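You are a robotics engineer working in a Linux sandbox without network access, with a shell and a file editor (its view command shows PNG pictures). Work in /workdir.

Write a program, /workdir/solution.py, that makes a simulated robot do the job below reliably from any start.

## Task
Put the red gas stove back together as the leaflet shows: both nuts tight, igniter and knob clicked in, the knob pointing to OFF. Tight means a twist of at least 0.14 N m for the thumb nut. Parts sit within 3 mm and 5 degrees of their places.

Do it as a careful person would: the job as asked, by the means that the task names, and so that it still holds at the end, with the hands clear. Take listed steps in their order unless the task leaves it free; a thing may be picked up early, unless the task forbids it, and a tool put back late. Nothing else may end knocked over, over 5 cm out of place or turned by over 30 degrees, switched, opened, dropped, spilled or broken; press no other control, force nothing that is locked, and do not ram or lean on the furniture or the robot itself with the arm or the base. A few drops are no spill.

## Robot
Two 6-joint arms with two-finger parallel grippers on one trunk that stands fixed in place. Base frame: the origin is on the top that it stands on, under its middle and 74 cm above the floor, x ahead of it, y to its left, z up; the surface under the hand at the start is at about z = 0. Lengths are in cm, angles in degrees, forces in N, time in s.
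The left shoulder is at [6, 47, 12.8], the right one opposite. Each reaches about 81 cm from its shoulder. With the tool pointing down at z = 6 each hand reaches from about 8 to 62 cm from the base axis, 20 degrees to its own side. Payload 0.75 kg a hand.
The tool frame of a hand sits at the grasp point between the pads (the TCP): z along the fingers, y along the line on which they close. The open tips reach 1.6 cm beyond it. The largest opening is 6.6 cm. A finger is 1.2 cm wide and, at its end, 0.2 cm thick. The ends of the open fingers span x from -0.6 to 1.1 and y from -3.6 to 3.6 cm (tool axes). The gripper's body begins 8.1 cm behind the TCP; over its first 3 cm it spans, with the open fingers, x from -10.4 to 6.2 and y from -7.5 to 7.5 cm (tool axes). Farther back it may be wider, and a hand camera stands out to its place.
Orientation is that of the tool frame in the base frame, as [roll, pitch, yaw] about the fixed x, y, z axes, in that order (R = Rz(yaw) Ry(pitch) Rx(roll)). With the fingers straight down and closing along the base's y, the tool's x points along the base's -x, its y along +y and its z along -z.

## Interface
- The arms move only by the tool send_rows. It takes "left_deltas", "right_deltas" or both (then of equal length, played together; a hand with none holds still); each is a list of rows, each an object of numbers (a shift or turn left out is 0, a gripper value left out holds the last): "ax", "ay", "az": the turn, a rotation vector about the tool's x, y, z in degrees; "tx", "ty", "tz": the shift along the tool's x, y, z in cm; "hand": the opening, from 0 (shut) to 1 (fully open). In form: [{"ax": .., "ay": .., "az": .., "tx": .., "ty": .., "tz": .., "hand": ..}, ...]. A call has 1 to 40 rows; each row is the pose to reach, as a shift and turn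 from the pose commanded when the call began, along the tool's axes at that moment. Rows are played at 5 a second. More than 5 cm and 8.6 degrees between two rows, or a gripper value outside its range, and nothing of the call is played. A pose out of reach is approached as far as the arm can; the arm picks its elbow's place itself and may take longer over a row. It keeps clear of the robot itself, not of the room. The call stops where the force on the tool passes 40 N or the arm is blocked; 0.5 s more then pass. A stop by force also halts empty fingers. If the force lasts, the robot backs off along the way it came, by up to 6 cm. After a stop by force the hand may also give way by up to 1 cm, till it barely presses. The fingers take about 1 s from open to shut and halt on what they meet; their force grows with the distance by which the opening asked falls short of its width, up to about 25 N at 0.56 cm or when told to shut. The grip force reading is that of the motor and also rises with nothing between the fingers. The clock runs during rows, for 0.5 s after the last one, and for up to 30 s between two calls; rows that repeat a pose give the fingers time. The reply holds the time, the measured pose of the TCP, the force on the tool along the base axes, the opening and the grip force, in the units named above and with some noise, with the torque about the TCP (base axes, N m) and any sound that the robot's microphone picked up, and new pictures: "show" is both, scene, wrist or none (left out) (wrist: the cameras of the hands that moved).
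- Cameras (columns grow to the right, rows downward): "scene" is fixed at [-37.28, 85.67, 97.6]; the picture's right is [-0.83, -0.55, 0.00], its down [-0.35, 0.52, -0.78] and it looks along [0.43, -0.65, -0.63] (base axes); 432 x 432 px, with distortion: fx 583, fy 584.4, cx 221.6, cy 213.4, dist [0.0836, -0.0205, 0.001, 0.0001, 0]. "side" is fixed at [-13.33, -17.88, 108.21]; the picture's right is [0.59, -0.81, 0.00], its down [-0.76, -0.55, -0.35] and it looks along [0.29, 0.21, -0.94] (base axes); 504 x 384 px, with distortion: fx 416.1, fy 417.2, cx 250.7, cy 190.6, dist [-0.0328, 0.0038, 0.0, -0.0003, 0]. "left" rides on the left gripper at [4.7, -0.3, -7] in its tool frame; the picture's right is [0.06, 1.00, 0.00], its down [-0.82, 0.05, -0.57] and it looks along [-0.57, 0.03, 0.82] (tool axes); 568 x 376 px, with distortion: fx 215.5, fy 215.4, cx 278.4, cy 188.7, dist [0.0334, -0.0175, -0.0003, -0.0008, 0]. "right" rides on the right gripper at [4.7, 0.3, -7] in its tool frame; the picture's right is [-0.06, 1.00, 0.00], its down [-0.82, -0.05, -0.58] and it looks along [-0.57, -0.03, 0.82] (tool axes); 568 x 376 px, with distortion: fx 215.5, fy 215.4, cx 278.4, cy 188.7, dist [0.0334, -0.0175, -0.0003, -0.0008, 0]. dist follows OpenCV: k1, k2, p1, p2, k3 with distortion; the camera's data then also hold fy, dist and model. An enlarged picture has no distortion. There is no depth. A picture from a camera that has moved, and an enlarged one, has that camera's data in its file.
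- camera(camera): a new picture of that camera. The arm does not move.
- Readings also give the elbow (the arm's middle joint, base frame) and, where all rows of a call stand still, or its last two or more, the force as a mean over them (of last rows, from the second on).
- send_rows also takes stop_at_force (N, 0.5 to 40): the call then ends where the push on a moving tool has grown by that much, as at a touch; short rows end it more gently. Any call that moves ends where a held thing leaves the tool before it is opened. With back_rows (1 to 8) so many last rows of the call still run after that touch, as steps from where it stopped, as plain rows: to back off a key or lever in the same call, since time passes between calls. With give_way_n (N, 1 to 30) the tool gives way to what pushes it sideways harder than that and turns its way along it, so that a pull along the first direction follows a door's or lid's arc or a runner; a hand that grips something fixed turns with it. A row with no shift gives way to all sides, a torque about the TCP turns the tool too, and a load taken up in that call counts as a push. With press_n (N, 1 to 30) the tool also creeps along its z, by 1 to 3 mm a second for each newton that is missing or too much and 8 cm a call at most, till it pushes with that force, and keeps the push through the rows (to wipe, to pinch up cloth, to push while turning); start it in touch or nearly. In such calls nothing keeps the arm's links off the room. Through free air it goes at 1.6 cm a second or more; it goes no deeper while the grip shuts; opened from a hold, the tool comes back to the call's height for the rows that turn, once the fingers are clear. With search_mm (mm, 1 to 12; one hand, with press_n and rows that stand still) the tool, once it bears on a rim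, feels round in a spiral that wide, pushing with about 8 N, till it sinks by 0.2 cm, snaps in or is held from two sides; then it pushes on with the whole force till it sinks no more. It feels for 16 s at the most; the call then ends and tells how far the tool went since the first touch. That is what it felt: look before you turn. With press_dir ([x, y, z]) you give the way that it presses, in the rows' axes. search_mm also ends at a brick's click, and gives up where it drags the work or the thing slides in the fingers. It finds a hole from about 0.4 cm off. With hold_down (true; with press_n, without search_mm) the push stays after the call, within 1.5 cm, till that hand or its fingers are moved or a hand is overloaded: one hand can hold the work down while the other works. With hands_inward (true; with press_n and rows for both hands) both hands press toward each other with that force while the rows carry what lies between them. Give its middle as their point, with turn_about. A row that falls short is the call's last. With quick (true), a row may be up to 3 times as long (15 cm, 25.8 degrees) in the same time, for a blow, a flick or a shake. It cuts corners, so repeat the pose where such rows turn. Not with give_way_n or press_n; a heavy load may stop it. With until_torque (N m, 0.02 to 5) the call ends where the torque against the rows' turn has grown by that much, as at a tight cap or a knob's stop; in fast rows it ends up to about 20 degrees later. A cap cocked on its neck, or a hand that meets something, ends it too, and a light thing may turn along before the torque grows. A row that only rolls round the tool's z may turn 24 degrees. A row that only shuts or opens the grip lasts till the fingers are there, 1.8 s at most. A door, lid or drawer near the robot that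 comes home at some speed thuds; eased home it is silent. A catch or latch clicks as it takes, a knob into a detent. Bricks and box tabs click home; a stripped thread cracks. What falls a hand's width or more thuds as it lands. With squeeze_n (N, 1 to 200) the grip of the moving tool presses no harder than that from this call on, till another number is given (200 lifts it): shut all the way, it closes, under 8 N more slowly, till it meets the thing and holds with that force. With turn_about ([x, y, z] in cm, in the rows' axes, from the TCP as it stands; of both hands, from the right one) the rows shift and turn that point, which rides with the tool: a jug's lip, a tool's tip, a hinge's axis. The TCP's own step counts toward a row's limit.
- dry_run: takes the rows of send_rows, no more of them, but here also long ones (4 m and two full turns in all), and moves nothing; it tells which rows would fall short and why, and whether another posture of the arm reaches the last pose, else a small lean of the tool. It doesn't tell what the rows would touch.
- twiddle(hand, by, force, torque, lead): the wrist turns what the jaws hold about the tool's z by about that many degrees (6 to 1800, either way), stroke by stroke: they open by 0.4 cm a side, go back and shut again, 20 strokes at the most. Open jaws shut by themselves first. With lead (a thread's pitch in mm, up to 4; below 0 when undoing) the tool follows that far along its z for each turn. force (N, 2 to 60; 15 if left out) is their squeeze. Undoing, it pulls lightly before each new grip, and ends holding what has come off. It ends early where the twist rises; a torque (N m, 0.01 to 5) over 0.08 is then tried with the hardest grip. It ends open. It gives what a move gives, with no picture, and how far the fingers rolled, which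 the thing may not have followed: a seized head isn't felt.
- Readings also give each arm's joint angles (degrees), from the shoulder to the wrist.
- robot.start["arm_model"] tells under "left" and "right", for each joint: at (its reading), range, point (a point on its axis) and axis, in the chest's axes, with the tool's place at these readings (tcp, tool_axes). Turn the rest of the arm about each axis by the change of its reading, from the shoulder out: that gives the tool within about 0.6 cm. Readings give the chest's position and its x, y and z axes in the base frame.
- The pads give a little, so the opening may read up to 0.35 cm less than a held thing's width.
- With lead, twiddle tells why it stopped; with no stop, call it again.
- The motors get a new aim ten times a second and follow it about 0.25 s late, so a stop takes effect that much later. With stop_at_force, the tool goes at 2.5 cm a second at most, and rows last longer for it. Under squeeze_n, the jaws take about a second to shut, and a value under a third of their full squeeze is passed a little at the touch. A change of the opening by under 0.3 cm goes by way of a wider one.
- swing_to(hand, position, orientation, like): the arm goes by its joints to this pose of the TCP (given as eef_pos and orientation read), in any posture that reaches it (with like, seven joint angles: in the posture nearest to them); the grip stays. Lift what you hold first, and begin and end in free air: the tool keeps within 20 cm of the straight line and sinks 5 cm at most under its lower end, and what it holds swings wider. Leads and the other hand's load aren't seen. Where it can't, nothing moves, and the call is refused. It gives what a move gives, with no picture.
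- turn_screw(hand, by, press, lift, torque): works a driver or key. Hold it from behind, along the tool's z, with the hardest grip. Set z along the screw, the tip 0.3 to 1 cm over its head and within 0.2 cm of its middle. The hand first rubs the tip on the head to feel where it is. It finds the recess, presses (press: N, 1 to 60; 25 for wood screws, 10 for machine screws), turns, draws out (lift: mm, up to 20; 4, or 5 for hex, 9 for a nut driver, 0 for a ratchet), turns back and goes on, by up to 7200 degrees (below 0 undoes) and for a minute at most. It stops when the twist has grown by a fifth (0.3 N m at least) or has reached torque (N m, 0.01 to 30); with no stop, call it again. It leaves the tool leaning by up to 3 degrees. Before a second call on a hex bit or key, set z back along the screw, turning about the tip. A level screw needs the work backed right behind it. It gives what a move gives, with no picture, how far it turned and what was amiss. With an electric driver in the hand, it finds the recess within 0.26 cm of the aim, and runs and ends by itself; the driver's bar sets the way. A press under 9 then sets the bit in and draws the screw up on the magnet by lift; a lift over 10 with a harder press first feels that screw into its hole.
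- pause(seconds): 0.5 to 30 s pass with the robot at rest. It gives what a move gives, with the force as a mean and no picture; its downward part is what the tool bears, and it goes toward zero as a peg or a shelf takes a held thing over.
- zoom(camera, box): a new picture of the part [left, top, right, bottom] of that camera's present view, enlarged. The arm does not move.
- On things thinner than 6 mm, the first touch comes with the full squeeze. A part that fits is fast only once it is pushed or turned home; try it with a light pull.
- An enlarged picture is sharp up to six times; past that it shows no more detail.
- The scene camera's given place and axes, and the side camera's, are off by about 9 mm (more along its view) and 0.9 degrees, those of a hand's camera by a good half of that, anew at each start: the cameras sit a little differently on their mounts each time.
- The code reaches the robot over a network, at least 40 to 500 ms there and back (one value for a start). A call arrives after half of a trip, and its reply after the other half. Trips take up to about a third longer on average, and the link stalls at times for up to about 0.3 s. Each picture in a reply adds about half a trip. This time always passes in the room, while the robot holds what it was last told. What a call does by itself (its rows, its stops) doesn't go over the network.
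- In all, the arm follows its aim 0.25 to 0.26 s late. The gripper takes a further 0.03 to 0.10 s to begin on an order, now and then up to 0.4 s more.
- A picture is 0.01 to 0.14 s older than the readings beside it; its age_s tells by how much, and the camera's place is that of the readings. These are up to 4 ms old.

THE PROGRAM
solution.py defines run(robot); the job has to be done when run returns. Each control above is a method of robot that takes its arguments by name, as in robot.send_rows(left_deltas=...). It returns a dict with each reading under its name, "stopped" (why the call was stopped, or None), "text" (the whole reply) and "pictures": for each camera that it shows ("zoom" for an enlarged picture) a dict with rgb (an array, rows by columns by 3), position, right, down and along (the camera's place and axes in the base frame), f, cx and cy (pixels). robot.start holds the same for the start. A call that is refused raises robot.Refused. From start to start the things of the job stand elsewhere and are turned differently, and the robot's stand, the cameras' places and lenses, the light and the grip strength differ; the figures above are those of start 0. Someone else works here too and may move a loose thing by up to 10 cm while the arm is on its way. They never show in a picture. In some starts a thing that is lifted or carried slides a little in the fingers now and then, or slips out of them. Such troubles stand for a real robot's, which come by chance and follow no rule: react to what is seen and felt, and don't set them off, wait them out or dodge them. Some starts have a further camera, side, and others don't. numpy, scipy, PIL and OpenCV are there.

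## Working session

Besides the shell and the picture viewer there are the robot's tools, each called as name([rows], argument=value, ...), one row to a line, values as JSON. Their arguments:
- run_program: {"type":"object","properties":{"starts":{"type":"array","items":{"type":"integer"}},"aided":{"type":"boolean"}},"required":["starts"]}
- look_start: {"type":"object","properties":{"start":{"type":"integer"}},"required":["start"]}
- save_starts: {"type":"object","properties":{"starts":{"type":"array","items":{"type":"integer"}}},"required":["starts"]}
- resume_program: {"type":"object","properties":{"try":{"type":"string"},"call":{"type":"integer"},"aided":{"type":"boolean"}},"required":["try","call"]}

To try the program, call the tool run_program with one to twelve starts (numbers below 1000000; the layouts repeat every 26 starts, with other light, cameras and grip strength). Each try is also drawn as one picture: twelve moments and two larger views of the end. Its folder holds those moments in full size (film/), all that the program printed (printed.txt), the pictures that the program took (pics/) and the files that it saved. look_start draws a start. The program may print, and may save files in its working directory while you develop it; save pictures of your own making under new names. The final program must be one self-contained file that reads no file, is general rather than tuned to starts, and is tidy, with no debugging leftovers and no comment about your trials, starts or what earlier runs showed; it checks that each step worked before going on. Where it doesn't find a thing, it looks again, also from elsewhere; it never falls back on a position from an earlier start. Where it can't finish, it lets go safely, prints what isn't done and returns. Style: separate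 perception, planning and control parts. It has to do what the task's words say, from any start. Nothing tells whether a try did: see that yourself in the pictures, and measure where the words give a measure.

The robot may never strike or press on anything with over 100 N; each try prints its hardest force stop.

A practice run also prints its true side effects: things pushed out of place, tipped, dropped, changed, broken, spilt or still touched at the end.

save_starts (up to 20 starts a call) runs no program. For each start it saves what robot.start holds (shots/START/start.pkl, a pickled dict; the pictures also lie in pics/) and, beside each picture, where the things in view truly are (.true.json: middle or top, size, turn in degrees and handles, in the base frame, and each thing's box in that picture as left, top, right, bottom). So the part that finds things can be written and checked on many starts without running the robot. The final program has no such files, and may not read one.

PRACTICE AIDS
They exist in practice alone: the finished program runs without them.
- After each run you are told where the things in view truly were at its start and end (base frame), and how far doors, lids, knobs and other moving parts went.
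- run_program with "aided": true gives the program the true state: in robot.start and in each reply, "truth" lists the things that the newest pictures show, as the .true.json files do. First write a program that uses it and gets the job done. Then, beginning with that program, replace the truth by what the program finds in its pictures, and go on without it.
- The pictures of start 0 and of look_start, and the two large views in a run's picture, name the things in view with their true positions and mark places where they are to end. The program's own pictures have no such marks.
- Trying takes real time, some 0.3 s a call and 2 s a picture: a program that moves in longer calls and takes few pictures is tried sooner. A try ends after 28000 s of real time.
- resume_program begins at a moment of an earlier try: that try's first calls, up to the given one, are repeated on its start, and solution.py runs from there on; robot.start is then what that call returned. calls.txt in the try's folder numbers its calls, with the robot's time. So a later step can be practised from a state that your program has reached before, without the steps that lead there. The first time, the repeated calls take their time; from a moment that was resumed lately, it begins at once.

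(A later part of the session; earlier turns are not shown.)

```bash
cd /workdir; cat src/20_models.py
```

```text
# ======================================================================================
# Models of the hand, the stove and its parts; each part's origin is under its middle
# ======================================================================================

FULL_OPENING = 6.6
TIPS = np.array([0.3, 0.0, 1.6])  # between the fingers' ends, in the tool's frame
PAD = np.array([0.3, 0.0, 1.1])   # where things are held


def finger_section(opening, side, z, x, y):
    return [(TIPS[0] + a, side * (opening / 2 + b), z) for a in x for b in y]


def finger_solids(opening):
    """Both fingers in the tool's frame."""
    solids = []
    for side in (-1, 1):
        end = finger_section(opening, side, TIPS[2], (-0.5, 0.5), (0.0, 0.17))
        middle = finger_section(opening, side, -2.5, (-1.93, 1.29), (0.39, 1.94))
        root = (finger_section(opening, side, -4.3, (-2.6, 1.65), (0.55, 2.7))
                + finger_section(opening, side, -5.4, (-3.0, 2.6), (0.6, 2.8))
                + finger_section(opening, side, -8.0, (-3.0, 2.6), (0.6, 2.8)))
        solids += [Block(end + middle, 'finger'), Block(middle + root, 'finger', traced=False)]
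    return solids


def grid(x, y, z, step):
    """Points that fill a box."""
    return np.array(list(itertools.product(*(np.linspace(a, b, int((b - a) / step) + 2) for a, b in (x, y, z)))))


@lru_cache
def finger_points(opening):
    """Points on the fingers, in the tool's frame."""
    points = []
    for z in np.r_[np.linspace(TIPS[2], -2.5, 11), np.linspace(-3.4, -8, 6)]:
        back, front, inner, outer = (np.interp(-z, (-TIPS[2], 2.5, 4.3, 5.4), row) for row in (
            (-0.5, -1.93, -2.6, -3.0), (0.5, 1.29, 1.65, 2.6), (0.0, 0.39, 0.55, 0.6), (0.17, 1.94, 2.7, 2.8)))
        for side in (-1, 1):
            points += finger_section(opening, side, z, np.linspace(back, front, 5), (inner, outer))
    return np.array(points)


HAND_POINTS = np.concatenate([grid((-10.4, 6.2), (-3.5, 3.5), (-12, -8.1), 2.5), grid((3.2, 6.2), (-2, 2), (-7, -6), 2),
                              grid((-3.5, 3.5), (-7.5, 7.5), (-12, -8.1), 2.5), grid((-3, 3), (-3, 3), (-22, -14), 3)])
GUARDED_POINTS = np.array([*itertools.product((-2, 2), (-6.4, 6.4), [-3]), (6.2, 0, -8.1), TIPS])


def robot_solids(shoulders):
    """The pole in the middle and the arms' stands."""
    solids = [Lathe([(0, 0), (5.3, 0), (5.3, 5), (4, 12), (3, 60), (0, 60)], 'finger')]
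    for x, y, _ in shoulders:
        solids += [Lathe([(0, 0), (10.8, 0), (10.8, 1.2), (6.5, 1.2), (6.5, 16), (0, 16)], 'finger', (x, y)),
                   box((x - 21, x), (y - 5.5, y + 5.5), (0, 6), 'finger')]
    return solids


def hole(radius, z, at=(0, 0)):
    return Lathe([(radius, z + 0.01), (0, z + 0.01)], 'unknown', at=at)


# The stove's origin is under the burner, x points to the gas canister and -y to the word OFF.
FOOT, FLOOR, BRACKET, SOCKET_TOP, LEDGE, RIM, SHAFT_TOP = 1.51, 1.79, 2.59, 3.91, 5.95, 6.55, 7.7
STUDS = (0.0, -5.8), (0.0, 5.8)
SOCKET, SHAFT = (4.0, 0.0), (14.87, -7.25)
STUD_TOP = 3.53


def case_solids():
    well, walls = 9.45, (FOOT, RIM)
    arch = [(14.8 + 4.7 * np.cos(a), 4.27 + 4.23 * np.sin(a)) for a in np.linspace(0, np.pi, 17)]
    solids = [box((-well, well), (-well, well), (FOOT, FLOOR), 'floor'),
              box((-1.58, 1.58), (-7.6, 7.6), (BRACKET - 0.2, BRACKET), 'steel'),
              box((10.12, 19.54), (-11.3, -4.51), (FOOT, RIM - 0.03), 'black', bevel=0.2),
              slab([(10.1, FOOT), (19.5, FOOT), *arch], (-4.34, 11.27), 'red', traced=False),
              Lathe([(0.75, FLOOR), (0.75, SOCKET_TOP), (0.345, SOCKET_TOP), (0.345, 2.5), (0, 2.5)], 'black', SOCKET),
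              Lathe([(0.39, BRACKET), (0.39, 3.15), (0.27, 3.45), (0, 3.45)], 'brass'),
              Lathe([(0.29, RIM), (0.29, SHAFT_TOP - 0.15), (0.2, SHAFT_TOP), (0, SHAFT_TOP)], 'brass', SHAFT)]
    for side, stud in zip((-1, 1), STUDS):
        solids += [box((-10.12, 10.12), (side * well, side * 11.3), walls, 'red', bevel=0.1),
                   box((side * well, side * 10.12), (-well, well), walls, 'red', bevel=0.1),
                   Lathe([(0.285, BRACKET), (0.285, STUD_TOP - 0.15), (0.2, STUD_TOP), (0, STUD_TOP)], 'steel', stud),
                   *(box((end * 7.04, end * well), (side * 7.04, side * well), (LEDGE - 0.1, LEDGE), 'steel')
                     for end in (-1, 1))]
    return solids


def body_solids():
    return [box((-1.39, 1.39), (-7.2, 7.2), (0, 0.26), 'cast'), *(hole(0.39, 0.26, stud) for stud in STUDS),
            Lathe([(1.33, 0.26), (1.33, 3.72), (2.8, 3.72), (2.8, 4.8), (2.27, 4.8), (2.27, 4.04),
                   (0.9, 4.04), (0.9, 0.4), (0, 0.4)], 'cast')]


SLOTS = [turn(z=45 + 90 * n) @ shift(10.02) @ turn(z=180) for n in range(4)]
PLATE_TOP, SLOT_TOP = 0.25, 1.47


def plate_solids():
    solids = [box((-9.25, 9.25), (-9.25, 9.25), (0, PLATE_TOP), 'steel', bore=5.3),
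              Lathe([(5.19, 0), (5.5, 0), (5.5, PLATE_TOP), (5.5, 2.0), (5.19, 2.0), (5.19, 0)], 'steel')]
    for slot in SLOTS:
        solids += [box((-1.43, 1.43), (-0.5, 0.5), (PLATE_TOP, SLOT_TOP), 'steel', slot),
                   box((-1.24, 1.24), (-0.29, 0.29), (SLOT_TOP, SLOT_TOP + 0.01), 'unknown', slot)]
    return solids


def ring_solids():
    return [Lathe([(2.2, 0), (2.2, 0.7), (2.9, 0.7), (2.9, 1.7), (1.74, 1.7)], 'polished'),
            Lathe([(1.74, 1.7), (1.62, 1.55), (1.62, 0), (2.2, 0)], 'brass', traced=False)]


def cap_solids():
    """Its glossy side mirrors what is round it."""
    return [Lathe([(0, 0), (1.55, 0), (1.55, 0.7), (2.8, 0.7), (2.8, 1.39)], 'unknown'),
            Lathe([(2.8, 1.39), (2.68, 1.51), (0, 1.6)], 'black')]


def knob_solids():
    """The pointer lies along +x."""
    mark = (-0.157, 0.157)
    return [rod(1.8, (0, 1.22), 'black'), box((-1.73, 1.73), (-0.58, 0.58), (0.9, 2.84), 'black', bevel=0.3),
            box((0.2, 1.48), mark, (2.84, 2.85), 'white'), box((1.73, 1.74), mark, (1.22, 2.5), 'white')]


def nut_solids():
    return [Lathe([(0.33, 0), (0.73, 0), (0.73, 0.35), (1.06, 0.6), (1.06, 1.52), (0.33, 1.6), (0.33, 0)], 'brass'),
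            hole(0.33, 1.6), Lathe([(0, -0.01), (0.33, -0.01)], 'unknown')]


def knurled_solids():
    """The nut with its thirty teeth, as an enlarged picture shows it."""
    teeth = [(*radius * rotation((angle + end) * UP)[:2, 0], z) for end in (0, 180) for z in (0.53, 1.53)
             for radius, angle in ((1.015, -6), (1.107, 0), (1.015, 6))]
    return [*(Block(apply(turn(z=angle), teeth), 'unknown') for angle in range(0, 180, 12)),
            rod(0.73, (0, 0.53), 'brass'), Lathe([(0.9, 1.53), (0.4, 1.6), (0, 1.6)], 'brass', traced=False),
            *nut_solids()[1:]]


def igniter_solids():
    return [Lathe([(0, 0), (0.3, 0), (0.3, 1.05), (0, 1.05)], 'unknown', traced=False),
            Lathe([(0, 1.05), (0.6, 1.05), (0.6, 3.78), (0.4, 4.2), (0, 4.2)], 'white'), rod(0.11, (4.2, 5.5), 'cast')]


def prong_solids():
    """The origin is under the tab and the long arm lies along +x."""
    sides = (-0.15, 0.15)
    return [slab([(-1.1, 0), (1.1, 0), (1.1, 1.9), (-1.1, 1.9)], sides, 'black'),
            slab([(-1.1, 1.83), (1.1, 1.83), (2.0, 3.24), (2.0, 4.3), (-2.0, 4.3), (-2.0, 3.01)], sides, 'black'),
            slab([(1.99, 3.24), (6.0, 3.74), (6.0, 4.3), (1.99, 4.3)], sides, 'black')]


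HOLDER_DEPTH = 1.07
IGNITER_IN_BOARD = shift(z=0.8)
PRONGS_IN_RACK = [shift(y=y, z=1.2) for y in (-6, -2, 2, 6)]


def board_solids():
    """The origin is under the igniter's holder."""
    return [box((-14.5, 2.5), (-2.2, 2.2), (0, 0.55), 'wood'), rod(1.1, (0.55, 1.86), 'wood')]


def rack_solids():
    return [box((-2.5, 4.5), (-8, 8), (0, 1.12), 'wood'),
            *(box((-1.63, 1.63), (-0.68, 0.68), (-0.08, 1.15), 'wood', seat) for seat in PRONGS_IN_RACK)]


def leaflet_solids():
    """The origin is at the middle of its foot; it leans toward +x."""
    return [slab([(0, 0), (0.4, 0), (13.6, 26.3), (13.2, 26.5)], (-21, 21), 'white')]


@dataclass
class Grip:
    """A way to hold a thing."""

    tool: np.ndarray    # in the thing's frame
    pad: np.ndarray     # the point of the tool that is at the thing
    width: float        # between the pads when they hold it
    gape: float         # opening of the fingers round it
    short: float = 0.0  # how far above its seat the thing has to be let go
    cost: float = 0.0   # of a makeshift


def grips(point, width, gape, headings=(0, 180), leans=range(-40, 41, 8), pad=PAD):
    """The grips across a point of a thing, with the hand at these headings and leans."""
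    return [Grip(hand_pose(point, azimuth, lean) @ pose(np.negative(pad)), np.array(pad), width, gape)
            for azimuth in headings for lean in leans]


def tab_grips():
    """The grips on a prong that lies flat: the corners of the leaning fingers pinch the edges of its tab."""
    found = []
    for side, lean in itertools.product((-1, 1), (-50, -45, -40, 40, 45, 50)):
        tips = (0, side * (0.5 * np.cos(np.radians(lean)) - 0.08), 1.15)
        found.append(Grip(hand_pose(tips, -90 * side * np.sign(lean), lean) @ pose(-TIPS), TIPS, 2.12, 3.0, 0.5))
    return found


def spins(period):
    """Small steps all round the vertical, the least turns first."""
    return [turn(z=angle) for angle in sorted(wrap(np.arange(12, period, 12), period), key=abs)]


@dataclass(eq=False)
class Kind:
    """A kind of thing, the ways to hold it and the ways in which it rests on the table."""

    name: str
    solids: list
    period: float = 360.0  # the turn after which it looks the same; 0 for a round thing
    grips: list = ()
    stands: bool = True    # whether it stays upright on the table
    lying: tuple = ()      # its poses when it has fallen over
    slack: float = 0.0     # from what tilt it drops back into such a pose
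    ledge: tuple = ()      # height and paint of a level face on which small things may rest
    lookalikes: list = ()  # changes of its pose after which many of its edges still fit

    def __post_init__(self):
        self.skin = np.concatenate([solid.skin(1.0) for solid in self.solids])
        self.middle = (self.skin.min(0) + self.skin.max(0)) / 2
        self.size = 2 * np.linalg.norm(self.skin - self.middle, axis=1).max()
        self.turns = [turn(z=angle) for angle in np.arange(0, 360, self.period or 15)]


CASE = Kind('stove', case_solids(), ledge=(FLOOR, 'floor'))
LEAFLET = Kind('leaflet', leaflet_solids())
BOARD = Kind('parts board', board_solids(), ledge=(0.55, 'wood'), lookalikes=[shift(-12) @ turn(z=180)])
RACK = Kind('prong rack', rack_solids(), ledge=(1.12, 'wood'), lookalikes=[shift(x) @ turn(z=180) for x in (2, 0)])
IGNITER = Kind('igniter', igniter_solids(), 0, grips((0, 0, 2.35), 1.1, 3.2, (0,), range(-64, 65, 8), (0.3, 0, 1.35)),
               stands=False, lying=(shift(x=-2.6, z=0.6) @ turn(y=90),))
BODY = Kind('burner body', body_solids(), 180, grips((0, 0, 4.1), 5.56, FULL_OPENING, range(0, 180, 15)),
            ledge=(0.26, 'cast'), lookalikes=spins(180))
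NUT = Kind('thumb nut', nut_solids(), 0, grips((0, 0, 1.0), 2.08, 3.4, (0,), range(-176, 181, 8), (0, 0, 1.1)),
           lying=(shift(x=-0.8, z=1.06) @ turn(y=90),), slack=20)
NUT_RESTS = [np.eye(4), turn(y=180),  # upright, on its head, on its side, and tipped onto its collar
             *(turn(z=yaw) @ turn(y=tilt) for tilt in (90, 56) for yaw in range(0, 360, 15))]
KNURL = np.array([0.0, 0.0, 1.0])  # the middle of the nut's rim
KNURLED = knurled_solids()
PLATE = Kind('drip plate', plate_solids(), 90,
             [grip for angle in range(-30, 31, 15)
              for grip in grips(rotation(angle * UP) @ (5.35, 0, 1.15), 0.26, 2.2, (angle + 90, angle - 90))],
             ledge=(PLATE_TOP, 'steel'))
RING = Kind('flame ring', ring_solids(), 0, grips((0, 0, 1.15), 5.7, FULL_OPENING, (0,)))
CAP = Kind('burner cap', cap_solids(), 0, grips((0, 0, 1.05), 5.48, FULL_OPENING, (0,)))
PRONG = Kind('pan prong', prong_solids(), 360, grips((0.3, 0, 2.8), 0.2, 2.0) + tab_grips(), stands=False,
             lying=tuple(shift(-2, side * 2.15, 0.15) @ turn(x=side * 90) for side in (-1, 1)))
KNOB = Kind('stove knob', knob_solids(), 360, grips((0, 0, 2.0), 1.05, 3.0)
            + [replace(grip, cost=3.0) for grip in grips((0, 0, 0.9), 3.5, 5.0, range(0, 360, 30), (-24, -12, 0, 12))],
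            lookalikes=spins(360))


class Thing:
    """A thing and its pose, given in the frame of what holds it: another thing, a hand or, if None, the table."""

    def __init__(self, kind, local, holder=None, home=None):
        self.kind, self.local, self.holder = kind, local, holder
        self.home = home    # the seat in which it last rested well
        self.target = None  # the seat to which it was last being brought
        self.grip = None    # how it is or was last held

    @property
    def frame(self):
        return self.local if self.holder is None else self.holder.frame @ self.local

    @property
    def middle(self):
        return apply(self.frame, self.kind.middle)

    @property
    def skin(self):
        return apply(self.frame, self.kind.skin)

    @property
    def root(self):
        """The thing at the bottom of the stack."""
        return self.holder.root if isinstance(self.holder, Thing) else self

    def put(self, frame, holder=None):
        self.local = from_vector(to_vector(frame if holder is None else inverse(holder.frame) @ frame))
        self.holder = holder

    def rides_on(self, other):
        return self.holder is other or (isinstance(self.holder, Thing) and self.holder.rides_on(other))


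@dataclass
class Seat:
    """A place for a thing, in the frame of its holder."""

    holder: Thing
    local: np.ndarray
    depth: float = 0.0             # how far the thing sinks after it first meets the holder
    peck: tuple = (0.09, 0.09, 0)  # how far off in x, y and yaw to aim when it does not sink
    play: float = 5.5              # how far it may be askew there
    thread: float = 0.0            # how far it is then screwed down
    clicks: bool = False

    @property
    def frame(self):
        return self.local if self.holder is None else self.holder.frame @ self.local


class Scene:
    """What is known to be on the table."""

    def __init__(self, shoulders):
        self.robot = (robot_solids(shoulders), np.eye(4))
        self.things = []

    def all(self, kind):
        return [thing for thing in self.things if thing.kind is kind]

    def one(self, kind):
        return next(iter(self.all(kind)), None)

    def bodies(self, *left_out):
        return [(thing.kind.solids, thing.frame) for thing in self.things if thing not in left_out]

    def obstacles(self, *left_out):
        return [*self.bodies(*left_out), self.robot]
```

```bash
cd /workdir; cat src/50_chain.py src/60_plans.py
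```

```text
# ======================================================================================
# Planning: the arms' kinematics
# ======================================================================================

class Chain:
    """One arm. Its joints: waist, shoulder (0 = upright), elbow (0 = straight), roll, pitch, roll."""

    LOWEST = np.array([-170, -85, 12, -170, 12, -168])
    HIGHEST = np.array([170, 77, 163, 170, 123, 168])

    def __init__(self, model, chest):
        shoulder, elbow, wrist = (np.array(model['point'][n]) for n in (1, 3, 5))
        self.shoulder = shoulder + chest
        self.links = distance(shoulder, elbow), distance(elbow, wrist), distance(wrist, model['tcp'])

    def frames(self, joints):
        """The poses of the elbow, the wrist and the tool."""
        elbow = pose(self.shoulder) @ turn(z=joints[0]) @ turn(y=joints[1]) @ shift(z=self.links[0])
        wrist = elbow @ turn(y=joints[2]) @ shift(z=self.links[1])
        return elbow, wrist, wrist @ turn(z=joints[3]) @ turn(y=joints[4]) @ pose(
            self.links[2] * UP, rotation(joints[5] * UP))

    def forward(self, joints):
        return self.frames(joints)[2]

    def solve(self, tool):
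        """The joints for a pose of the tool, elbow up; beyond its reach the elbow comes out straight."""
        upper, fore, hand = self.links
        wrist = tool[:3, 3] - hand * tool[:3, 2] - self.shoulder
        bend = np.arccos(np.clip((wrist @ wrist - upper ** 2 - fore ** 2) / (2 * upper * fore), -1, 1))
        lean = np.arctan2(np.hypot(*wrist[:2]), wrist[2]) - np.arctan2(fore * np.sin(bend), upper + fore * np.cos(bend))
        waist = heading(wrist)
        rest = (rotation(waist * UP) @ rotation((0, np.degrees(lean + bend), 0))).T @ tool[:3, :3]
        return np.r_[waist, np.degrees([lean, bend, np.arctan2(rest[1, 2], rest[0, 2]),
                                        np.arccos(np.clip(rest[2, 2], -1, 1)), np.arctan2(rest[2, 1], -rest[2, 0])])]

    def room(self, joints):
        """Degrees left to the nearest joint limit."""
        return float(np.minimum(joints - self.LOWEST, self.HIGHEST - joints).min())

    def slopes(self, joints, point):
        """How a point of the tool shifts for each degree of each joint (3 x 6)."""
        here = apply(self.forward(joints), point)
        return np.array([apply(self.forward(joints + 0.1 * axis), point) - here for axis in np.eye(6)]).T / 0.1


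# ======================================================================================
# Planning: grasps and ways
# ======================================================================================

# Poses for looking at a place: (distance short of it, height, lean, roll).
CALIBRATION_POSES = [(6, 20, 0, 0), (6, 19, 0, 75), (6, 19, 0, -75), (13, 15, 25, 0),
                     (10, 24, 8, 0), (8, 21, 10, 45), (8, 21, 10, -45)]
# Rings of pictures round an arm's stand: (bearings, radius, height, lean).
PANS = [((-85, -45, -5, 35), 15, 33, 4), ((50, 20, -10, -40, -70, -100), 32, 24, 0)]
SEARCH_POSES = [((6, 20, 0, 0), (0, 22, 0, 90)), ((14, 26, 5, 0), (0, 22, 0, -90))]
NUT_STANCES = [(-3.6, 6, 0), (3, 4, 12)]  # straight down on it, and from the side
MOST_ATTEMPTS, MOST_MOVES, MOST_HUNTS, MOST_STROKES = 6, 10, 8, 48
PITCH = 0.1                   # of the studs
TIGHT = 0.16                  # N m
STROKE = 70                   # how far the hand turns a nut before it takes a new grip
STROKE_HEADINGS = (125, -55)  # of the hand in the stove's frame, so that a stroke passes the burner
NO_WAY = 50.0                 # costs from here on stand for what cannot be done
DETOUR = 6.0                  # the cost of a stop on the way
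PECKS = [(0, 0, 0), (0, 0, 1), (0, 0, -1), (1, 0, 0), (-1, 0, 0), (0, 1, 0), (0, -1, 0), (2, 0, 0), (-2, 0, 0)]


def between_pads(local, grip):
    """A thing's pose in the tool's frame, once the shutting pads have centred and squared it."""
    tool = local @ grip.tool
    point = apply(tool, grip.pad)
    return shift(y=-point[1]) @ swung(local, point, np.degrees(np.cross(tool[:3, 1], (0, 1, 0))))


def outpost(arm, bearing, radius, height, lean=0.0, roll=0.0):
    """A pose of the hand at this bearing and distance from the arm's stand."""
    place = arm.chain.shoulder * (1, 1, 0) + radius * rotation(bearing * UP)[:, 0] + height * UP
    return hand_pose(place, bearing + roll, lean)


def short_of(arm, place, back, height, lean=0.0, roll=0.0):
    """A pose of the hand so far short of a place, as seen from the arm's stand, and at that height."""
    offset = place - arm.chain.shoulder
    return outpost(arm, heading(offset), max(np.hypot(*offset[:2]) - back, 15), height, lean, roll)


def drawn_in(arm, tool, least_bend=18):
    """The pose itself, or the nearest one toward the shoulder that the arm reaches."""
    inward = pose(0.25 * unit((arm.chain.shoulder - tool[:3, 3]) * (1, 1, 0)))
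    for _ in range(200):
        if arm.chain.solve(tool)[2] > least_bend:
            break
        tool = inward @ tool
    return tool


def clearance(tool, opening, obstacles):
    """The room round the hand in cm; its body counts with 1 cm less than its fingers, and 2 cm is plenty."""
    return min(least_gap(apply(tool, finger_points(opening)), obstacles, 2.0),
               least_gap(apply(tool, HAND_POINTS), obstacles, 3.0) - 1.0)


def backed_off(arm, tool, obstacles):
    """The pose itself, or the nearest one up and toward the arm's stand that is in reach and has plenty of room."""
    tool = drawn_in(arm, tool)
    for _ in range(25):
        if clearance(tool, FULL_OPENING, obstacles) >= 2:
            break
        inward = (arm.chain.shoulder - tool[:3, 3]) * (1, 1, 0)
        tool = pose(unit(inward) * (np.linalg.norm(inward) > 28) + 0.4 * UP) @ tool
    return tool


def headroom(points, obstacles, room):
    """How far the points must rise to have that much room."""
    return next((height for height in np.arange(0, 9, 0.5) if least_gap(points + height * UP, obstacles, room) >= room), 9)


def plan_way(arm, goal, obstacles, load=None):
    """Joint readings that lead over the obstacles to the goal; load holds the points of a held thing."""
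    outline = np.concatenate([finger_points(arm.opening), HAND_POINTS, *([] if load is None else [load])])
    chain = arm.chain

    def room(joints):
        """The gap to the known things, and the height over the table."""
        points = apply(chain.forward(joints + arm.offsets), outline)
        return least_gap(points, obstacles, 3.0), points[:, 2].min()

    def climb(tool, height, radius):
        rise = max(height - tool[2, 3], 0)
        steps = [arm.solve(drawn_in(arm, raised(tool, part))) for part in np.linspace(0, rise, int(rise / 3) + 2)[1:]]
        top = drawn_in(arm, raised(tool, rise))
        inward = (chain.shoulder - top[:3, 3]) * (1, 1, 0)
        if np.linalg.norm(inward) > radius:
            steps.append(arm.solve(pose(inward - radius * unit(inward)) @ top))
        return [np.clip(step, chain.LOWEST + 2, chain.HIGHEST - 2) for step in steps]

    end = arm.solve(goal)
    ends = room(arm.joints), room(end)
    ways = [[end]] + [climb(arm.frame, height, radius) + climb(goal, height, radius)[::-1] + [end]
                      for height in (10, 15, 20, 25, 31) for radius in (np.inf, 33, 25)]
    best, best_slack = None, -np.inf
    for way in ways:
        steps = np.concatenate([np.linspace(a, b, int(np.abs(b - a).max() / 3) + 2)[1:]
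                                for a, b in zip([arm.joints, *way], way)])
        places = np.array([apply(chain.forward(step + arm.offsets), TIPS) for step in steps])
        asides = [np.linalg.norm((places - apply(tool, TIPS))[:, :2], axis=1) for tool in (arm.frame, goal)]
        needed = np.minimum(*(np.multiply(gaps, 0.8) - 0.15 + 0.3 * aside[:, None] for gaps, aside in zip(ends, asides)))
        slack = ([room(step) for step in steps] - np.minimum(needed, (2.5, 7.0))).min()
        if slack > best_slack:
            best, best_slack = way, slack
        if slack >= 0:
            break
    if best_slack < -1.5:
        raise Trouble(f'no free way for the {arm.side} arm')
    return best


@dataclass
class Move:
    """One arm takes a thing, seen as source, in this grip and brings it to the seat."""

    arm: object
    grip: Grip
    source: np.ndarray
    seat: Seat
    cost: float = 0.0


def slant(tool):
    """A cost for how far the hand leans, which it does best round the line on which it closes."""
    lean = 180 - tilt_of(tool)
    return (lean / 21) ** 2 + (tool[2, 1] / 0.15) ** 2 + 0.15 * (tool[2, 0] > 0.05) + NO_WAY * (lean > 57)


def strain(arm, tool):
    """A cost for the hand's slant, for how near to its limits the arm is here and just above, and for mishaps here."""
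    joints = arm.chain.solve(tool)
    room = min(arm.chain.room(joints), arm.chain.room(arm.chain.solve(raised(tool, 2.5))))
    mishaps = sum(distance(tool[:3, 3], other[:3, 3]) < 4 and angle_between(tool, other) < 20 for other in arm.mishaps)
    return (slant(tool) + max(14 - room, 0) ** 2 / 40 + NO_WAY * (room < 2)
            + (joints[5] / 200) ** 2 + (joints[3] / 100) ** 2 + 2 * mishaps)


def stand_gap(arm, tool):
    """How much nearer to the arm's stand the robot lets the hand come."""
    points = apply(tool, GUARDED_POINTS)
    kept_free = np.interp(points[:, 2], (3, 15), (12.2, 7.7))
    return (np.linalg.norm((points - arm.chain.shoulder)[:, :2], axis=1) - kept_free).min()


def crowding(arm, tool, opening, obstacles):
    """A cost for how near the hand is to the obstacles and to the arm's stand."""
    room, lack = clearance(tool, opening, obstacles), max(2.2 - stand_gap(arm, tool), 0)
    return (0.2 / room if room > 0.05 else NO_WAY - 10 * room) + lack ** 2 + lack ** 3


def viewpoint(arm, scene, thing, back, height, lean, across=None):
    """The handiest pose, so far short of a thing and so high over it, for a free view of it.

    If across is given, the camera should look across that heading.
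    """
    obstacles, others, skin, rated = scene.obstacles(), scene.obstacles(thing), thing.skin, []
    for azimuth in yaw_of(arm.frame) + np.arange(0, 360, 30):
        ideal = hand_pose(thing.middle - back * rotation(azimuth * UP)[:, 0] + height * UP, azimuth, lean)
        if strain(arm, ideal) < NO_WAY:
            rise = headroom(apply(ideal, finger_points(FULL_OPENING)), obstacles, 2.0)
            tool = backed_off(arm, raised(ideal, rise), obstacles)
            eye = apply(tool, arm.mount[:3, 3])
            hidden = cast_rays(others, eye, unit(skin - eye))[0] < np.linalg.norm(skin - eye, axis=1) - 0.3
            along = 0 if across is None else np.cos(np.radians(azimuth - across))
            cost = (strain(arm, tool) + crowding(arm, tool, FULL_OPENING, obstacles)
                    + 0.4 * distance(tool[:3, 3], ideal[:3, 3]) + 15 * hidden.mean() + 6 * along ** 2)
            rated.append((cost, tool))
    return min(rated, key=itemgetter(0))[1] if rated else short_of(arm, thing.middle, back, thing.middle[2] + height, lean)


def best_turn(arm, options, grip, obstacles, limit=np.inf):
    """(cost, pose) of the best among these poses of a thing for the hand to be at it; no pose if all pass limit."""
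    best = limit, None
    rated = [(strain(arm, option @ grip.tool), option) for option in options if slant(option @ grip.tool) < limit]
    for cost, option in sorted(rated, key=itemgetter(0)):
        if cost >= best[0]:
            break
        best = min(best, (cost + crowding(arm, option @ grip.tool, grip.gape, obstacles), option), key=itemgetter(0))
    return best


def tipped(kind, frame, grip):
    """A pose on the table, tipped as far as the thing drops back from if that makes the hand lean less."""
    tool = frame @ grip.tool
    angle = min(180 - tilt_of(tool) - 28, kind.slack)
    if angle <= 0 or abs(tool[2, 1]) > 0.2:
        return frame
    result = swung(frame, apply(frame, kind.middle), angle * unit(np.cross(UP, tool[:3, 2])))
    return raised(result, apply(frame, kind.skin)[:, 2].min() - apply(result, kind.skin)[:, 2].min())


def best_seating(arm, kind, seat, grip, obstacles, limit=np.inf):
    """(cost, pose) of the best way to hold a thing in its seat; no pose if all pass limit."""
    if seat.thread:
        return best_screwing(arm, seat, grip, limit)
    options = [raised(seat.frame, grip.short) @ spin for spin in kind.turns]
    if seat.holder is None:
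        options = [tipped(kind, option, grip) for option in options]
    return best_turn(arm, options, grip, obstacles, limit)


def best_screwing(arm, seat, grip, limit):
    """(cost, pose) of a nut from which the wrist can roll through a stroke; at full stretch it tilts a little."""
    best, foot = (limit, None), seat.frame[:3, 3]
    sideways = unit(np.cross(foot - arm.chain.shoulder, UP))
    for angle, tilt in itertools.product(STROKE_HEADINGS, (0, 2, 4, 6, 8)):
        option = swung(seat.frame @ turn(z=angle - yaw_of(grip.tool)), foot, tilt * sideways)
        cost = max(strain(arm, option @ grip.tool @ turn(z=roll)) for roll in (0, STROKE))
        cost += (DETOUR / 2 + tilt ** 2 / 30) * (tilt > 0) + NO_WAY * (tilt_of(grip.tool) < 175)
        best = min(best, (cost, option), key=itemgetter(0))
    return best


def plan_move(arms, kind, source, seat, obstacles, limit=NO_WAY):
    """The best way for one of the arms to bring a thing from source to the seat, or None if all pass limit."""
    arms = [arm for arm in arms if all(level_distance(arm.chain.shoulder, end[:3, 3]) < 80 for end in (source, seat.frame))]
    sources, best = [source @ spin for spin in kind.turns], None
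    rated = [(grip.cost + min(slant(frame @ grip.tool) for frame in sources), grip) for grip in kind.grips]
    for (least, grip), arm in itertools.product(sorted(rated, key=itemgetter(0)), arms):
        if least >= limit:
            break
        taking, taken = best_turn(arm, sources, grip, obstacles, limit - grip.cost)
        if taken is not None:
            seating, seated = best_seating(arm, kind, seat, grip, obstacles, limit - grip.cost - taking)
            if seated is not None:
                limit = grip.cost + taking + seating
                best = Move(arm, grip, taken, seat, limit)
    return best


def plan_route(arms, thing, seat, stops, obstacles):
    """The first move of the best route to the seat: straight there, or by a stop from which either arm takes it on."""
    best = plan_move(arms, thing.kind, thing.frame, seat, obstacles)
    least = best.cost if best else NO_WAY
    for stop in stops if least > DETOUR else ():
        second = plan_move(arms, thing.kind, stop.frame, seat, obstacles, least - DETOUR)
        first = second and plan_move(arms, thing.kind, thing.frame, stop, obstacles, least - DETOUR - second.cost)
        if first:
            best, least = first, first.cost + second.cost + DETOUR
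    return best


def free_places(scene, thing, arms, count):
    """Poses of free places on the table, some way apart, the handiest for all these arms first."""
    obstacles, rated, places = scene.obstacles(thing), [], []
    for place in itertools.product(np.arange(2, 54, 2.5), np.arange(-50, 51, 2.5)):
        reaches = [level_distance(arm.chain.shoulder, place) for arm in arms]
        if max(reaches) < 68 and min(reaches) > 22:
            column = [(*place, z) for z in (0.5, 2, 4, 8)]
            room = min(solid.gap(apply(inverse(frame), column)).min() for solids, frame in obstacles for solid in solids)
            room -= thing.kind.size / 2
            if room > 1.5:
                rated.append((max(max(reaches) - 54, 0) + 8 / room + 0.02 * level_distance(thing.middle, place), place))
    for _, place in sorted(rated):
        if all(distance(place, other) > 4.5 for other in places):
            places.append(place)
    return [shift(*place) for place in places[:count]]


def upright_stops(scene, thing, arms, spare_seats):
    """Yields the seats in which a thing can wait upright, those within reach of the nearest arm last."""
    yield from spare_seats
    if thing.kind.stands:
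        places = free_places(scene, thing, arms, 6) + free_places(scene, thing, [nearest(arms, thing.frame)], 2)
        yield from (Seat(None, place) for place in places)


def lying_stops(scene, thing, arms):
    """Yields places where a thing can be laid on its side, turned in several ways."""
    for place in free_places(scene, thing, [nearest(arms, thing.frame)], 1):
        for yaw, rest in itertools.product(range(0, 360, 45), thing.kind.lying):
            yield Seat(None, place @ turn(z=yaw) @ rest)


def plan_step(scene, arms, thing, seat, spare_seats):
    """The next move toward the seat. A fallen thing that cannot get there by one stop is first stood up."""
    obstacles = scene.obstacles(thing)
    move = plan_route(arms, thing, seat, upright_stops(scene, thing, arms, spare_seats), obstacles)
    if move is None and tilt_of(thing.frame) > 45:
        for stop in reversed([seat, *upright_stops(scene, thing, arms, spare_seats)]):
            move = move or plan_route(arms, thing, stop, lying_stops(scene, thing, arms), obstacles)
    return move


def is_fast(thing, seat, latched):
    """Whether a thing that was put into a seat which locks it is still there."""
    return ((latched if seat.clicks else seat.thread) and thing.holder is seat.holder and tilt_of(thing.frame) < 15
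            and level_distance(thing.frame[:3, 3], seat.frame[:3, 3]) < 0.4)


def likeliest_rest(thing):
    """Where a thing that has left the hand is looked for first: in the seat below it, else on the table."""
    def gap(seat):
        return level_distance(thing.middle, seat.frame[:3, 3])

    seat = min(thing.home, thing.target or thing.home, key=gap)
    return seat if gap(seat) < 12 else Seat(None, shift(*thing.middle[:2]))


def nearest(arms, frame):
    return min(arms, key=lambda arm: distance(arm.chain.shoulder, frame[:3, 3]))


def best_pairing(scene, arms, things, seats):
    """(thing, seat) pairs such that as few things as possible need a stop on their way."""
    def cost(thing, seat):
        move = plan_move(arms, thing.kind, thing.frame, seat, scene.obstacles(thing), 2 * DETOUR)
        return move.cost if move else 2 * DETOUR

    pairings = [list(zip(order, seats)) for order in itertools.permutations(things)]
    return min(pairings, key=lambda pairs: sum(cost(*pair) for pair in pairs))
```

```bash
cd /workdir; cat src/70_arm.py; cat dev/lib.py | head -60
```

```text
# ======================================================================================
# Control: one arm
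# ======================================================================================

class Arm:
    """Moves one hand to true poses, allowing for its calibration and for the friction in its joints."""

    STIFFNESS = np.radians([43.0, 265.0, 227.0, 10.0, 37.0, 10.4])  # N m per degree
    ROW_SHIFT, ROW_TURN = 4.6, 8.0

    def __init__(self, robot, side):
        self.robot, self.side, self.sign = robot, side, 1 if side == 'left' else -1
        self.nominal, self.chain = (Chain(robot.start['arm_model'][side], np.array(robot.start['chest position']))
                                    for _ in range(2))
        self.offsets = np.zeros(6)
        self.learnt = np.zeros((2, 6))
        self.latched = False  # whether the thing last handled was heard to click in, and not to come out again
        self.table = None
        self.note(robot.start)
        self.mount = inverse(self.read) @ View(robot.start['pictures'][side]).frame
        self.command = self.joints.copy()
        self.adrift = False  # whether the command is only roughly known
        self.mishaps = []    # poses of the tool at which something went wrong

    def note(self, reply):
        axes = Rotation.from_euler('xyz', reply[self.side + '_orientation'], degrees=True).as_matrix()
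        self.read = pose(reply[self.side + '_eef_pos'], axes)
        self.joints = self.nominal.solve(self.read)
        self.opening = reply[self.side + '_width']
        heard = ' '.join(line for line in reply['text'].splitlines() if line.startswith('heard'))
        self.latched = (self.latched or 'snap' in heard) and 'pop' not in heard
        self.reply = reply

    @property
    def frame(self):
        """The true pose of the tool."""
        return self.chain.forward(self.joints + self.offsets)

    def holds(self, grip):
        return abs(self.opening - grip.width) < min(0.27, 0.7 * grip.width)

    def rebase(self, change):
        """Shifts the arm's idea of where it stands, and turns it about the vertical."""
        self.chain.shoulder = apply(change, self.chain.shoulder)
        self.offsets[0] += yaw_of(change)

    def solve(self, tool):
        """The joint readings at which the tool truly has this pose."""
        return self.chain.solve(tool) - self.offsets

    def slopes(self, point):
        return self.chain.slopes(self.joints + self.offsets, point)

    def error(self, goal, point):
        """Where a point of the tool is, less where it would be at the goal."""
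        return apply(self.frame, point) - apply(goal, point)

    # ---- friction ----

    def lags(self, joints):
        """How far each joint comes to rest from its command, after moving up (row 0) or down (row 1)."""
        lean = np.sin(np.radians(joints[1]))
        return self.learnt + [[-0.15, 0.05 + 0.35 * lean, -0.1, -0.08, -0.25, -0.12],
                              [0.15, max(1.25 + 1.9 * lean, 0.2), 0.8, 0.08, 0.25, 0.12]]

    def aim(self, joints, motion):
        """The command that brings the joints here in the course of this motion."""
        up, down = self.lags(joints)
        share = np.clip(motion / 0.04, -1, 1)
        return joints - (up + down) / 2 - share * (up - down) / 2

    def learn(self, goal, motion):
        moved = np.flatnonzero(np.abs(motion) >= 0.04)
        self.learnt[(motion[moved] < 0).astype(int), moved] += 0.25 * np.clip((self.joints - goal)[moved], -0.6, 0.6)
        self.learnt = np.clip(self.learnt, -1.5, 1.5)

    # ---- calls ----

    def rows_to(self, start, end):
        """Joint commands from start to end, as many as the limits of a row ask for."""
        for count in itertools.count(1):
            steps = np.linspace(start, end, count + 1)
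            frames = [self.nominal.forward(step) for step in steps]
            moves = np.array([to_vector(inverse(a) @ b) for a, b in zip(frames, frames[1:])])
            if (np.linalg.norm(moves.reshape(-1, 2, 3), axis=2) <= (self.ROW_SHIFT, self.ROW_TURN)).all():
                return list(steps[1:])

    def call(self, control, **arguments):
        try:
            self.note(control(**arguments))
        except self.robot.Refused as refusal:
            raise Trouble(f'the {self.side} arm refuses: {refusal}') from refusal

    def play(self, moves, end, opening=None, **options):
        """Sends poses, given in the frame of the commanded one, as rows; end is the last one as a joint command."""
        rows = [dict(zip(('tx', 'ty', 'tz', 'ax', 'ay', 'az'), map(float, to_vector(move)))) for move in moves]
        if opening is not None:
            rows = [dict(row, hand=float(np.clip(opening / FULL_OPENING, 0, 1))) for row in rows]
        self.call(self.robot.send_rows, **{self.side + '_deltas': rows}, **options)
        self.command, stop = end, self.reply['stopped'] or ''
        if stop or 'out of reach' in self.reply['text']:
            self.command, self.adrift = self.joints.copy(), True
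        if 'force on the tool' in stop:
            raise Bump(f'the {self.side} hand has met something')
        if stop and 'torque grew' not in stop and ('held thing left' not in stop or opening is None):
            raise Trouble(stop.split(';')[0])

    def send(self, commands, **options):
        """Plays joint commands. After a stop, a swing on the spot first makes the command a known one again."""
        if self.adrift:
            with suppress(Trouble):
                self.swing(self.aim(self.joints, np.zeros(6)))
        steps = [step for a, b in zip([self.command, *commands], commands) for step in self.rows_to(a, b)]
        for first in range(0, len(steps), 40):
            back, part = inverse(self.nominal.forward(self.command)), steps[first:first + 40]
            self.play([back @ self.nominal.forward(step) for step in part], part[-1], **options)

    def swing(self, joints):
        """Goes by the joints to an absolute command; rows count from there on."""
        tool = self.nominal.forward(joints)
        angles = Rotation.from_matrix(tool[:3, :3]).as_euler('xyz', degrees=True)
        self.call(self.robot.swing_to, hand=self.side, position=tool[:3, 3].tolist(), orientation=angles.tolist(),
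                  like=[0, 0, 0, 90, 0, 90, 0])
        self.command, self.adrift = np.array(joints, float), bool(self.reply['stopped'])

    # ---- motions ----

    def follow(self, path, free=True, hold=1, **options):
        """Runs through joint readings, then eases the command so that nothing creeps on."""
        path = [self.joints, *path]
        commands = [self.aim(b, b - a) for a, b in zip(path, path[1:])]
        motion = path[-1] - path[-2]
        if len(path) > 2:
            commands.insert(0, self.aim(path[0], path[1] - path[0]))
        self.send(commands + commands[-1:] * hold + [self.aim(path[-1], 0 * motion)], **options)
        if free and not self.adrift:
            self.learn(path[-1], motion)

    def line(self, start, end, step):
        """Joint readings along a straight line, about step cm apart."""
        move = to_vector(inverse(start) @ end)
        count = int(max(np.linalg.norm(move[:3]) / step, np.linalg.norm(move[3:]) / 7)) + 1
        return [self.solve(drawn_in(self, blend(start, end, n / count), 12)) for n in range(1, count + 1)]

    def move(self, goal, step=1.0, **options):
        self.follow(self.line(self.frame, goal, step), **options)

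    def rise(self, height, step=0.6, **options):
        self.move(raised(self.frame, height), step, free=False, **options)

    def nudged(self, point, move, which):
        """Joint readings that shift a point of the tool as nearly by move as the chosen joints can."""
        result = self.joints.copy()
        result[which] += np.linalg.lstsq(self.slopes(point)[:len(move), which], move, rcond=None)[0]
        return result

    def settle(self, goal, point, within, heights, tries=5):
        """Corrects the pose till the point is that near its goal across, and between these heights over it.

        Small errors are taken out by the wrist alone, which sticks least.
        """
        for _ in range(tries):
            error = self.error(goal, point)
            aside, askew = np.hypot(*error[:2]), angle_between(goal, self.frame)
            if askew > 1.5 or aside > 0.35 or not heights[0] < error[2] < heights[1]:
                self.follow([self.solve(goal)], hold=2)
            elif aside > within:
                self.follow([self.nudged(point, -error[:2], [3, 4])], hold=2)
            else:
                return

    def land(self, goal, point, within=0.05):
        """From just over the goal, lowers the point onto it by the shoulder alone, which drifts least."""
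        for tries_left in range(5, -1, -1):
            error, slope = self.error(goal, point), self.slopes(point)[:, 1]
            miss = error[:2] - slope[:2] * error[2] / slope[2]
            if np.hypot(*miss) < within * (1.75 - 0.15 * tries_left) or not tries_left:
                break
            self.follow([self.nudged(point, -miss, [3, 4])], hold=2)
        drop = np.eye(6)[1] * (max(error[2], 0) + 0.12) / -slope[2]
        self.follow([self.joints + drop * share for share in (0.25, 0.5, 0.7, 0.87, 1)], free=False)

    def give(self, point):
        """The turn of each joint, in degrees, that one newton of downward push at this point takes."""
        return -self.slopes(point)[2] / 100 / np.radians(1) / self.STIFFNESS

    def sink(self, goal, point):
        """Lowers the point in gentle steps till it is at the goal's height or is held up; tells how high it is then."""
        longest = np.clip(-8 * self.slopes(point)[2] @ self.give(point), 0.3, 0.7)
        height, stalls = self.error(goal, point)[2], 0
        while height > 0.04 and stalls < 2 and not self.latched:
            step = min(height + 0.15, longest)
            self.move(raised(self.frame, -step), 0.25, free=False)
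            before, height = height, self.error(goal, point)[2]
            stalls += before - height < 0.3 * step
        return height

    def press(self, force, point):
        """Bears down with about this force for a moment."""
        base, push = self.aim(self.joints, np.array([0, 1, 1, 0, 0, 0])), force * self.give(point)
        self.send([base + share * push for share in (0.3, 0.65, 1, 1, 1)] + [base])

    def feel_round(self):
        """Bears down and lets the held thing feel its way into its guide."""
        with suppress(Trouble):
            self.play([np.eye(4)] * 3, self.command, press_n=10, search_mm=5, press_dir=(-self.read[2, :3]).tolist())
        self.command, self.adrift = self.joints.copy(), True

    def set_fingers(self, opening):
        self.play([np.eye(4)] * 2, self.command, opening)

    def roll(self, angle, opening, **options):
        """Sets the fingers, then rolls the wrist alone; tells whether the twist has stopped it."""
        moves = [turn(z=part) for part in (*np.linspace(0, angle, max(int(abs(angle) / 23.8), 2) + 2), angle)]
        self.play(moves, self.command + angle * np.eye(6)[5], opening, **options)
        return 'torque grew' in (self.reply['stopped'] or '')

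    # ---- camera ----

    def view(self, picture, joints=None, opening=None):
        """A picture as a view, taken here and now or else at these readings."""
        tool = self.frame if joints is None else self.chain.forward(joints + self.offsets)
        return View(picture, tool @ self.mount, [(finger_solids(opening or self.opening), tool)], self.table)

    def look(self):
        """The picture that came with the last move, else a new one."""
        if self.side not in (self.reply.get('pictures') or ()):
            self.reply = dict(self.reply, pictures=self.robot.camera(camera=self.side)['pictures'])
        return self.view(self.reply['pictures'][self.side])

    def zoom(self, points):
        """An enlarged view of these points and their surroundings."""
        whole = self.view(self.robot.start['pictures'][self.side])
        pixels = np.clip(whole.project(points), 0, whole.size)
        low, high = pixels.min(0), pixels.max(0)
        share = np.clip(((high - low + 30) / whole.size).max() * 1.15, 1 / 4.5, 1)
        if share > 0.7:
            return self.look()
        half = share * whole.size / 2
        middle = np.clip((low + high) / 2, half, whole.size - half)
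        window = [int(value) for value in np.r_[middle - half, middle + half]]
        return self.view(self.robot.zoom(camera=self.side, box=window)['pictures']['zoom'])
import glob,sys,os
from u import *
for f in sorted(glob.glob('/workdir/src/*.py')): exec(compile(open(f).read(),f,'exec'),globals())
def draw(fit_or_traces,frame=None,scale=1):
    out=[]
    trs=fit_or_traces.traces if hasattr(fit_or_traces,'traces') else fit_or_traces
    frame=fit_or_traces.frame if frame is None else frame
    for t in trs:
        im=cv2.resize(t.view.rgb,None,fx=scale,fy=scale,interpolation=cv2.INTER_CUBIC) if scale!=1 else t.view.rgb.copy()
        uv=t.view.project(apply(frame,t.points));w=t.match(frame,1.5)[1] if hasattr(t,'merit') else np.ones(len(uv))
        for p,k in zip(uv,w):
            cv2.circle(im,tuple(int(round(((c+.5)*scale-.5)*16)) for c in p),16 if scale>1 else 12,(0,255,0) if k>.15 else (255,0,255),-1,cv2.LINE_AA,4)
        out.append(im)
    return out
def rd(run,n):
    import json
    p=json.load(open(rundir(run)+f'/pics/{n}.json'));p={k:np.array(v) if isinstance(v,list) else v for k,v in p.items()};p['rgb']=cv2.imread(rundir(run)+f'/pics/{n}.png')[:,:,::-1].copy();return p
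def tool_of(state,h): return pose(state[h+'_eef_pos'],Rotation.from_euler('xyz',state[h+'_orientation'],degrees=True).as_matrix())
def raw_points(solids,eye,step): return np.concatenate([p[2] for s in solids if s.traced for p in s.outline(eye,step)])
def measure(make,D,free,views,frames,others,spread=(3,3,3,6,6,6),rounds=(6,4,3,2),sig=None,verbose=True,group=None):
    """joint fit of dimensions (names in free) and one pose per view"""
    D=dict(D);D0=dict(D);frames=[f.copy() for f in frames];f0=[f.copy() for f in frames];n=len(free);sig=sig or {}
    for reach in rounds:
        S=make(D);N=n+6*len(views);H=np.zeros((N,N));g=np.zeros(N);trs=[];Js=[]
        Sp=[(make({**D,k:D[k]+1e-3}),make({**D,k:D[k]-1e-3})) for k in free]
        for i,v in enumerate(views):
            t=Trace(v,S,frames[i],others[i]);t.search(frames[i],reach);eye=apply(inverse(frames[i]),v.frame[:3,3]);base=raw_points(S,eye,t.step);J=np.zeros((len(t.points),N));P0=t.points
            for j in range(n):
                for sg,s in zip((1,-1),Sp[j]):
                    q=raw_points(s,eye,t.step)
                    if len(q)==len(base) and np.abs(q-base).max()<.02:
                        t.points=q[t.index];J[:,j]=t.position(frames[i])/1e-3*sg;break
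            t.points=P0
            for j in range(6): J[:,n+6*i+j]=t.position(frames[i]@from_vector(np.eye(6)[j]*.01))/.01
            trs.append(t);Js.append(J)
        x=np.zeros(N);pr=np.r_[[1/sig.get(k,.5)**2 for k in free],np.tile(1/np.array(spread,float)**2,len(views))]
        x0=np.r_[[D0[k]-D[k] for k in free],np.concatenate([to_vector(inverse(a)@b) for a,b in zip(frames,f0)])]
        for width in np.geomspace(reach,max(reach/3,.7),6):
            H=np.diag(pr);g=pr*(x0-x);res=[]
            for t,J in zip(trs,Js):
                gaps=t.offsets-(J@x)[:,None];w=t.merit/(1+(gaps/width)**2)**2;b=w.argmax(1);r=np.arange(len(b));w=w[r,b];gp=np.where(w>0,gaps[r,b],0)
                H=H+(J.T*w)@J;g=g+(J.T*w)@gp;res.append(gp[w>.15])
            x=x+np.linalg.solve(H,g)
        for j,k in enumerate(free): D[k]+=x[j]
        frames=[f@from_vector(x[n+6*i:n+6*i+6]) for i,f in enumerate(frames)]
    sd=np.sqrt(np.diag(np.linalg.inv(H)))
    if verbose: print(' '.join(f'{k}={D[k]:.3f}({sd[j]:.3f})' for j,k in enumerate(free)),'| rms %.2f'%np.concatenate(res).std())
    S=make(D);fits=[fit_pose([v],S,f,spread,o,2) for v,f,o in zip(views,frames,others)]
    return D,fits
def measure2(make,D,free,views,frames,others,group=None,spread=(3,3,3,6,6,6),rounds=(6,4,3,2),sig=None):
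    """like measure, but make(D,i) per view and poses shared by group (a common correction in the body's frame)"""
    D=dict(D);D0=dict(D);group=list(range(len(views))) if group is None else group;G=max(group)+1;f0=[f.copy() for f in frames];n=len(free);sig=sig or {};X=np.zeros((G,6))
    spread=np.broadcast_to(np.array(spread,float),(G,6))
    for reach in rounds:
        frames=[f@from_vector(X[g]) for f,g in zip(f0,group)];N=n+6*G;trs=[];Js=[]
        for i,v in enumerate(views):
            S=make(D,i);t=Trace(v,S,frames[i],others[i]);t.search(frames[i],reach);eye=apply(inverse(frames[i]),v.frame[:3,3]);base=raw_points(S,eye,t.step);J=np.zeros((len(t.points),N));P0=t.points
            for j,k in enumerate(free):
                for sg in (1,-1):
                    q=raw_points(make({**D,k:D[k]+sg*1e-3},i),eye,t.step)
```

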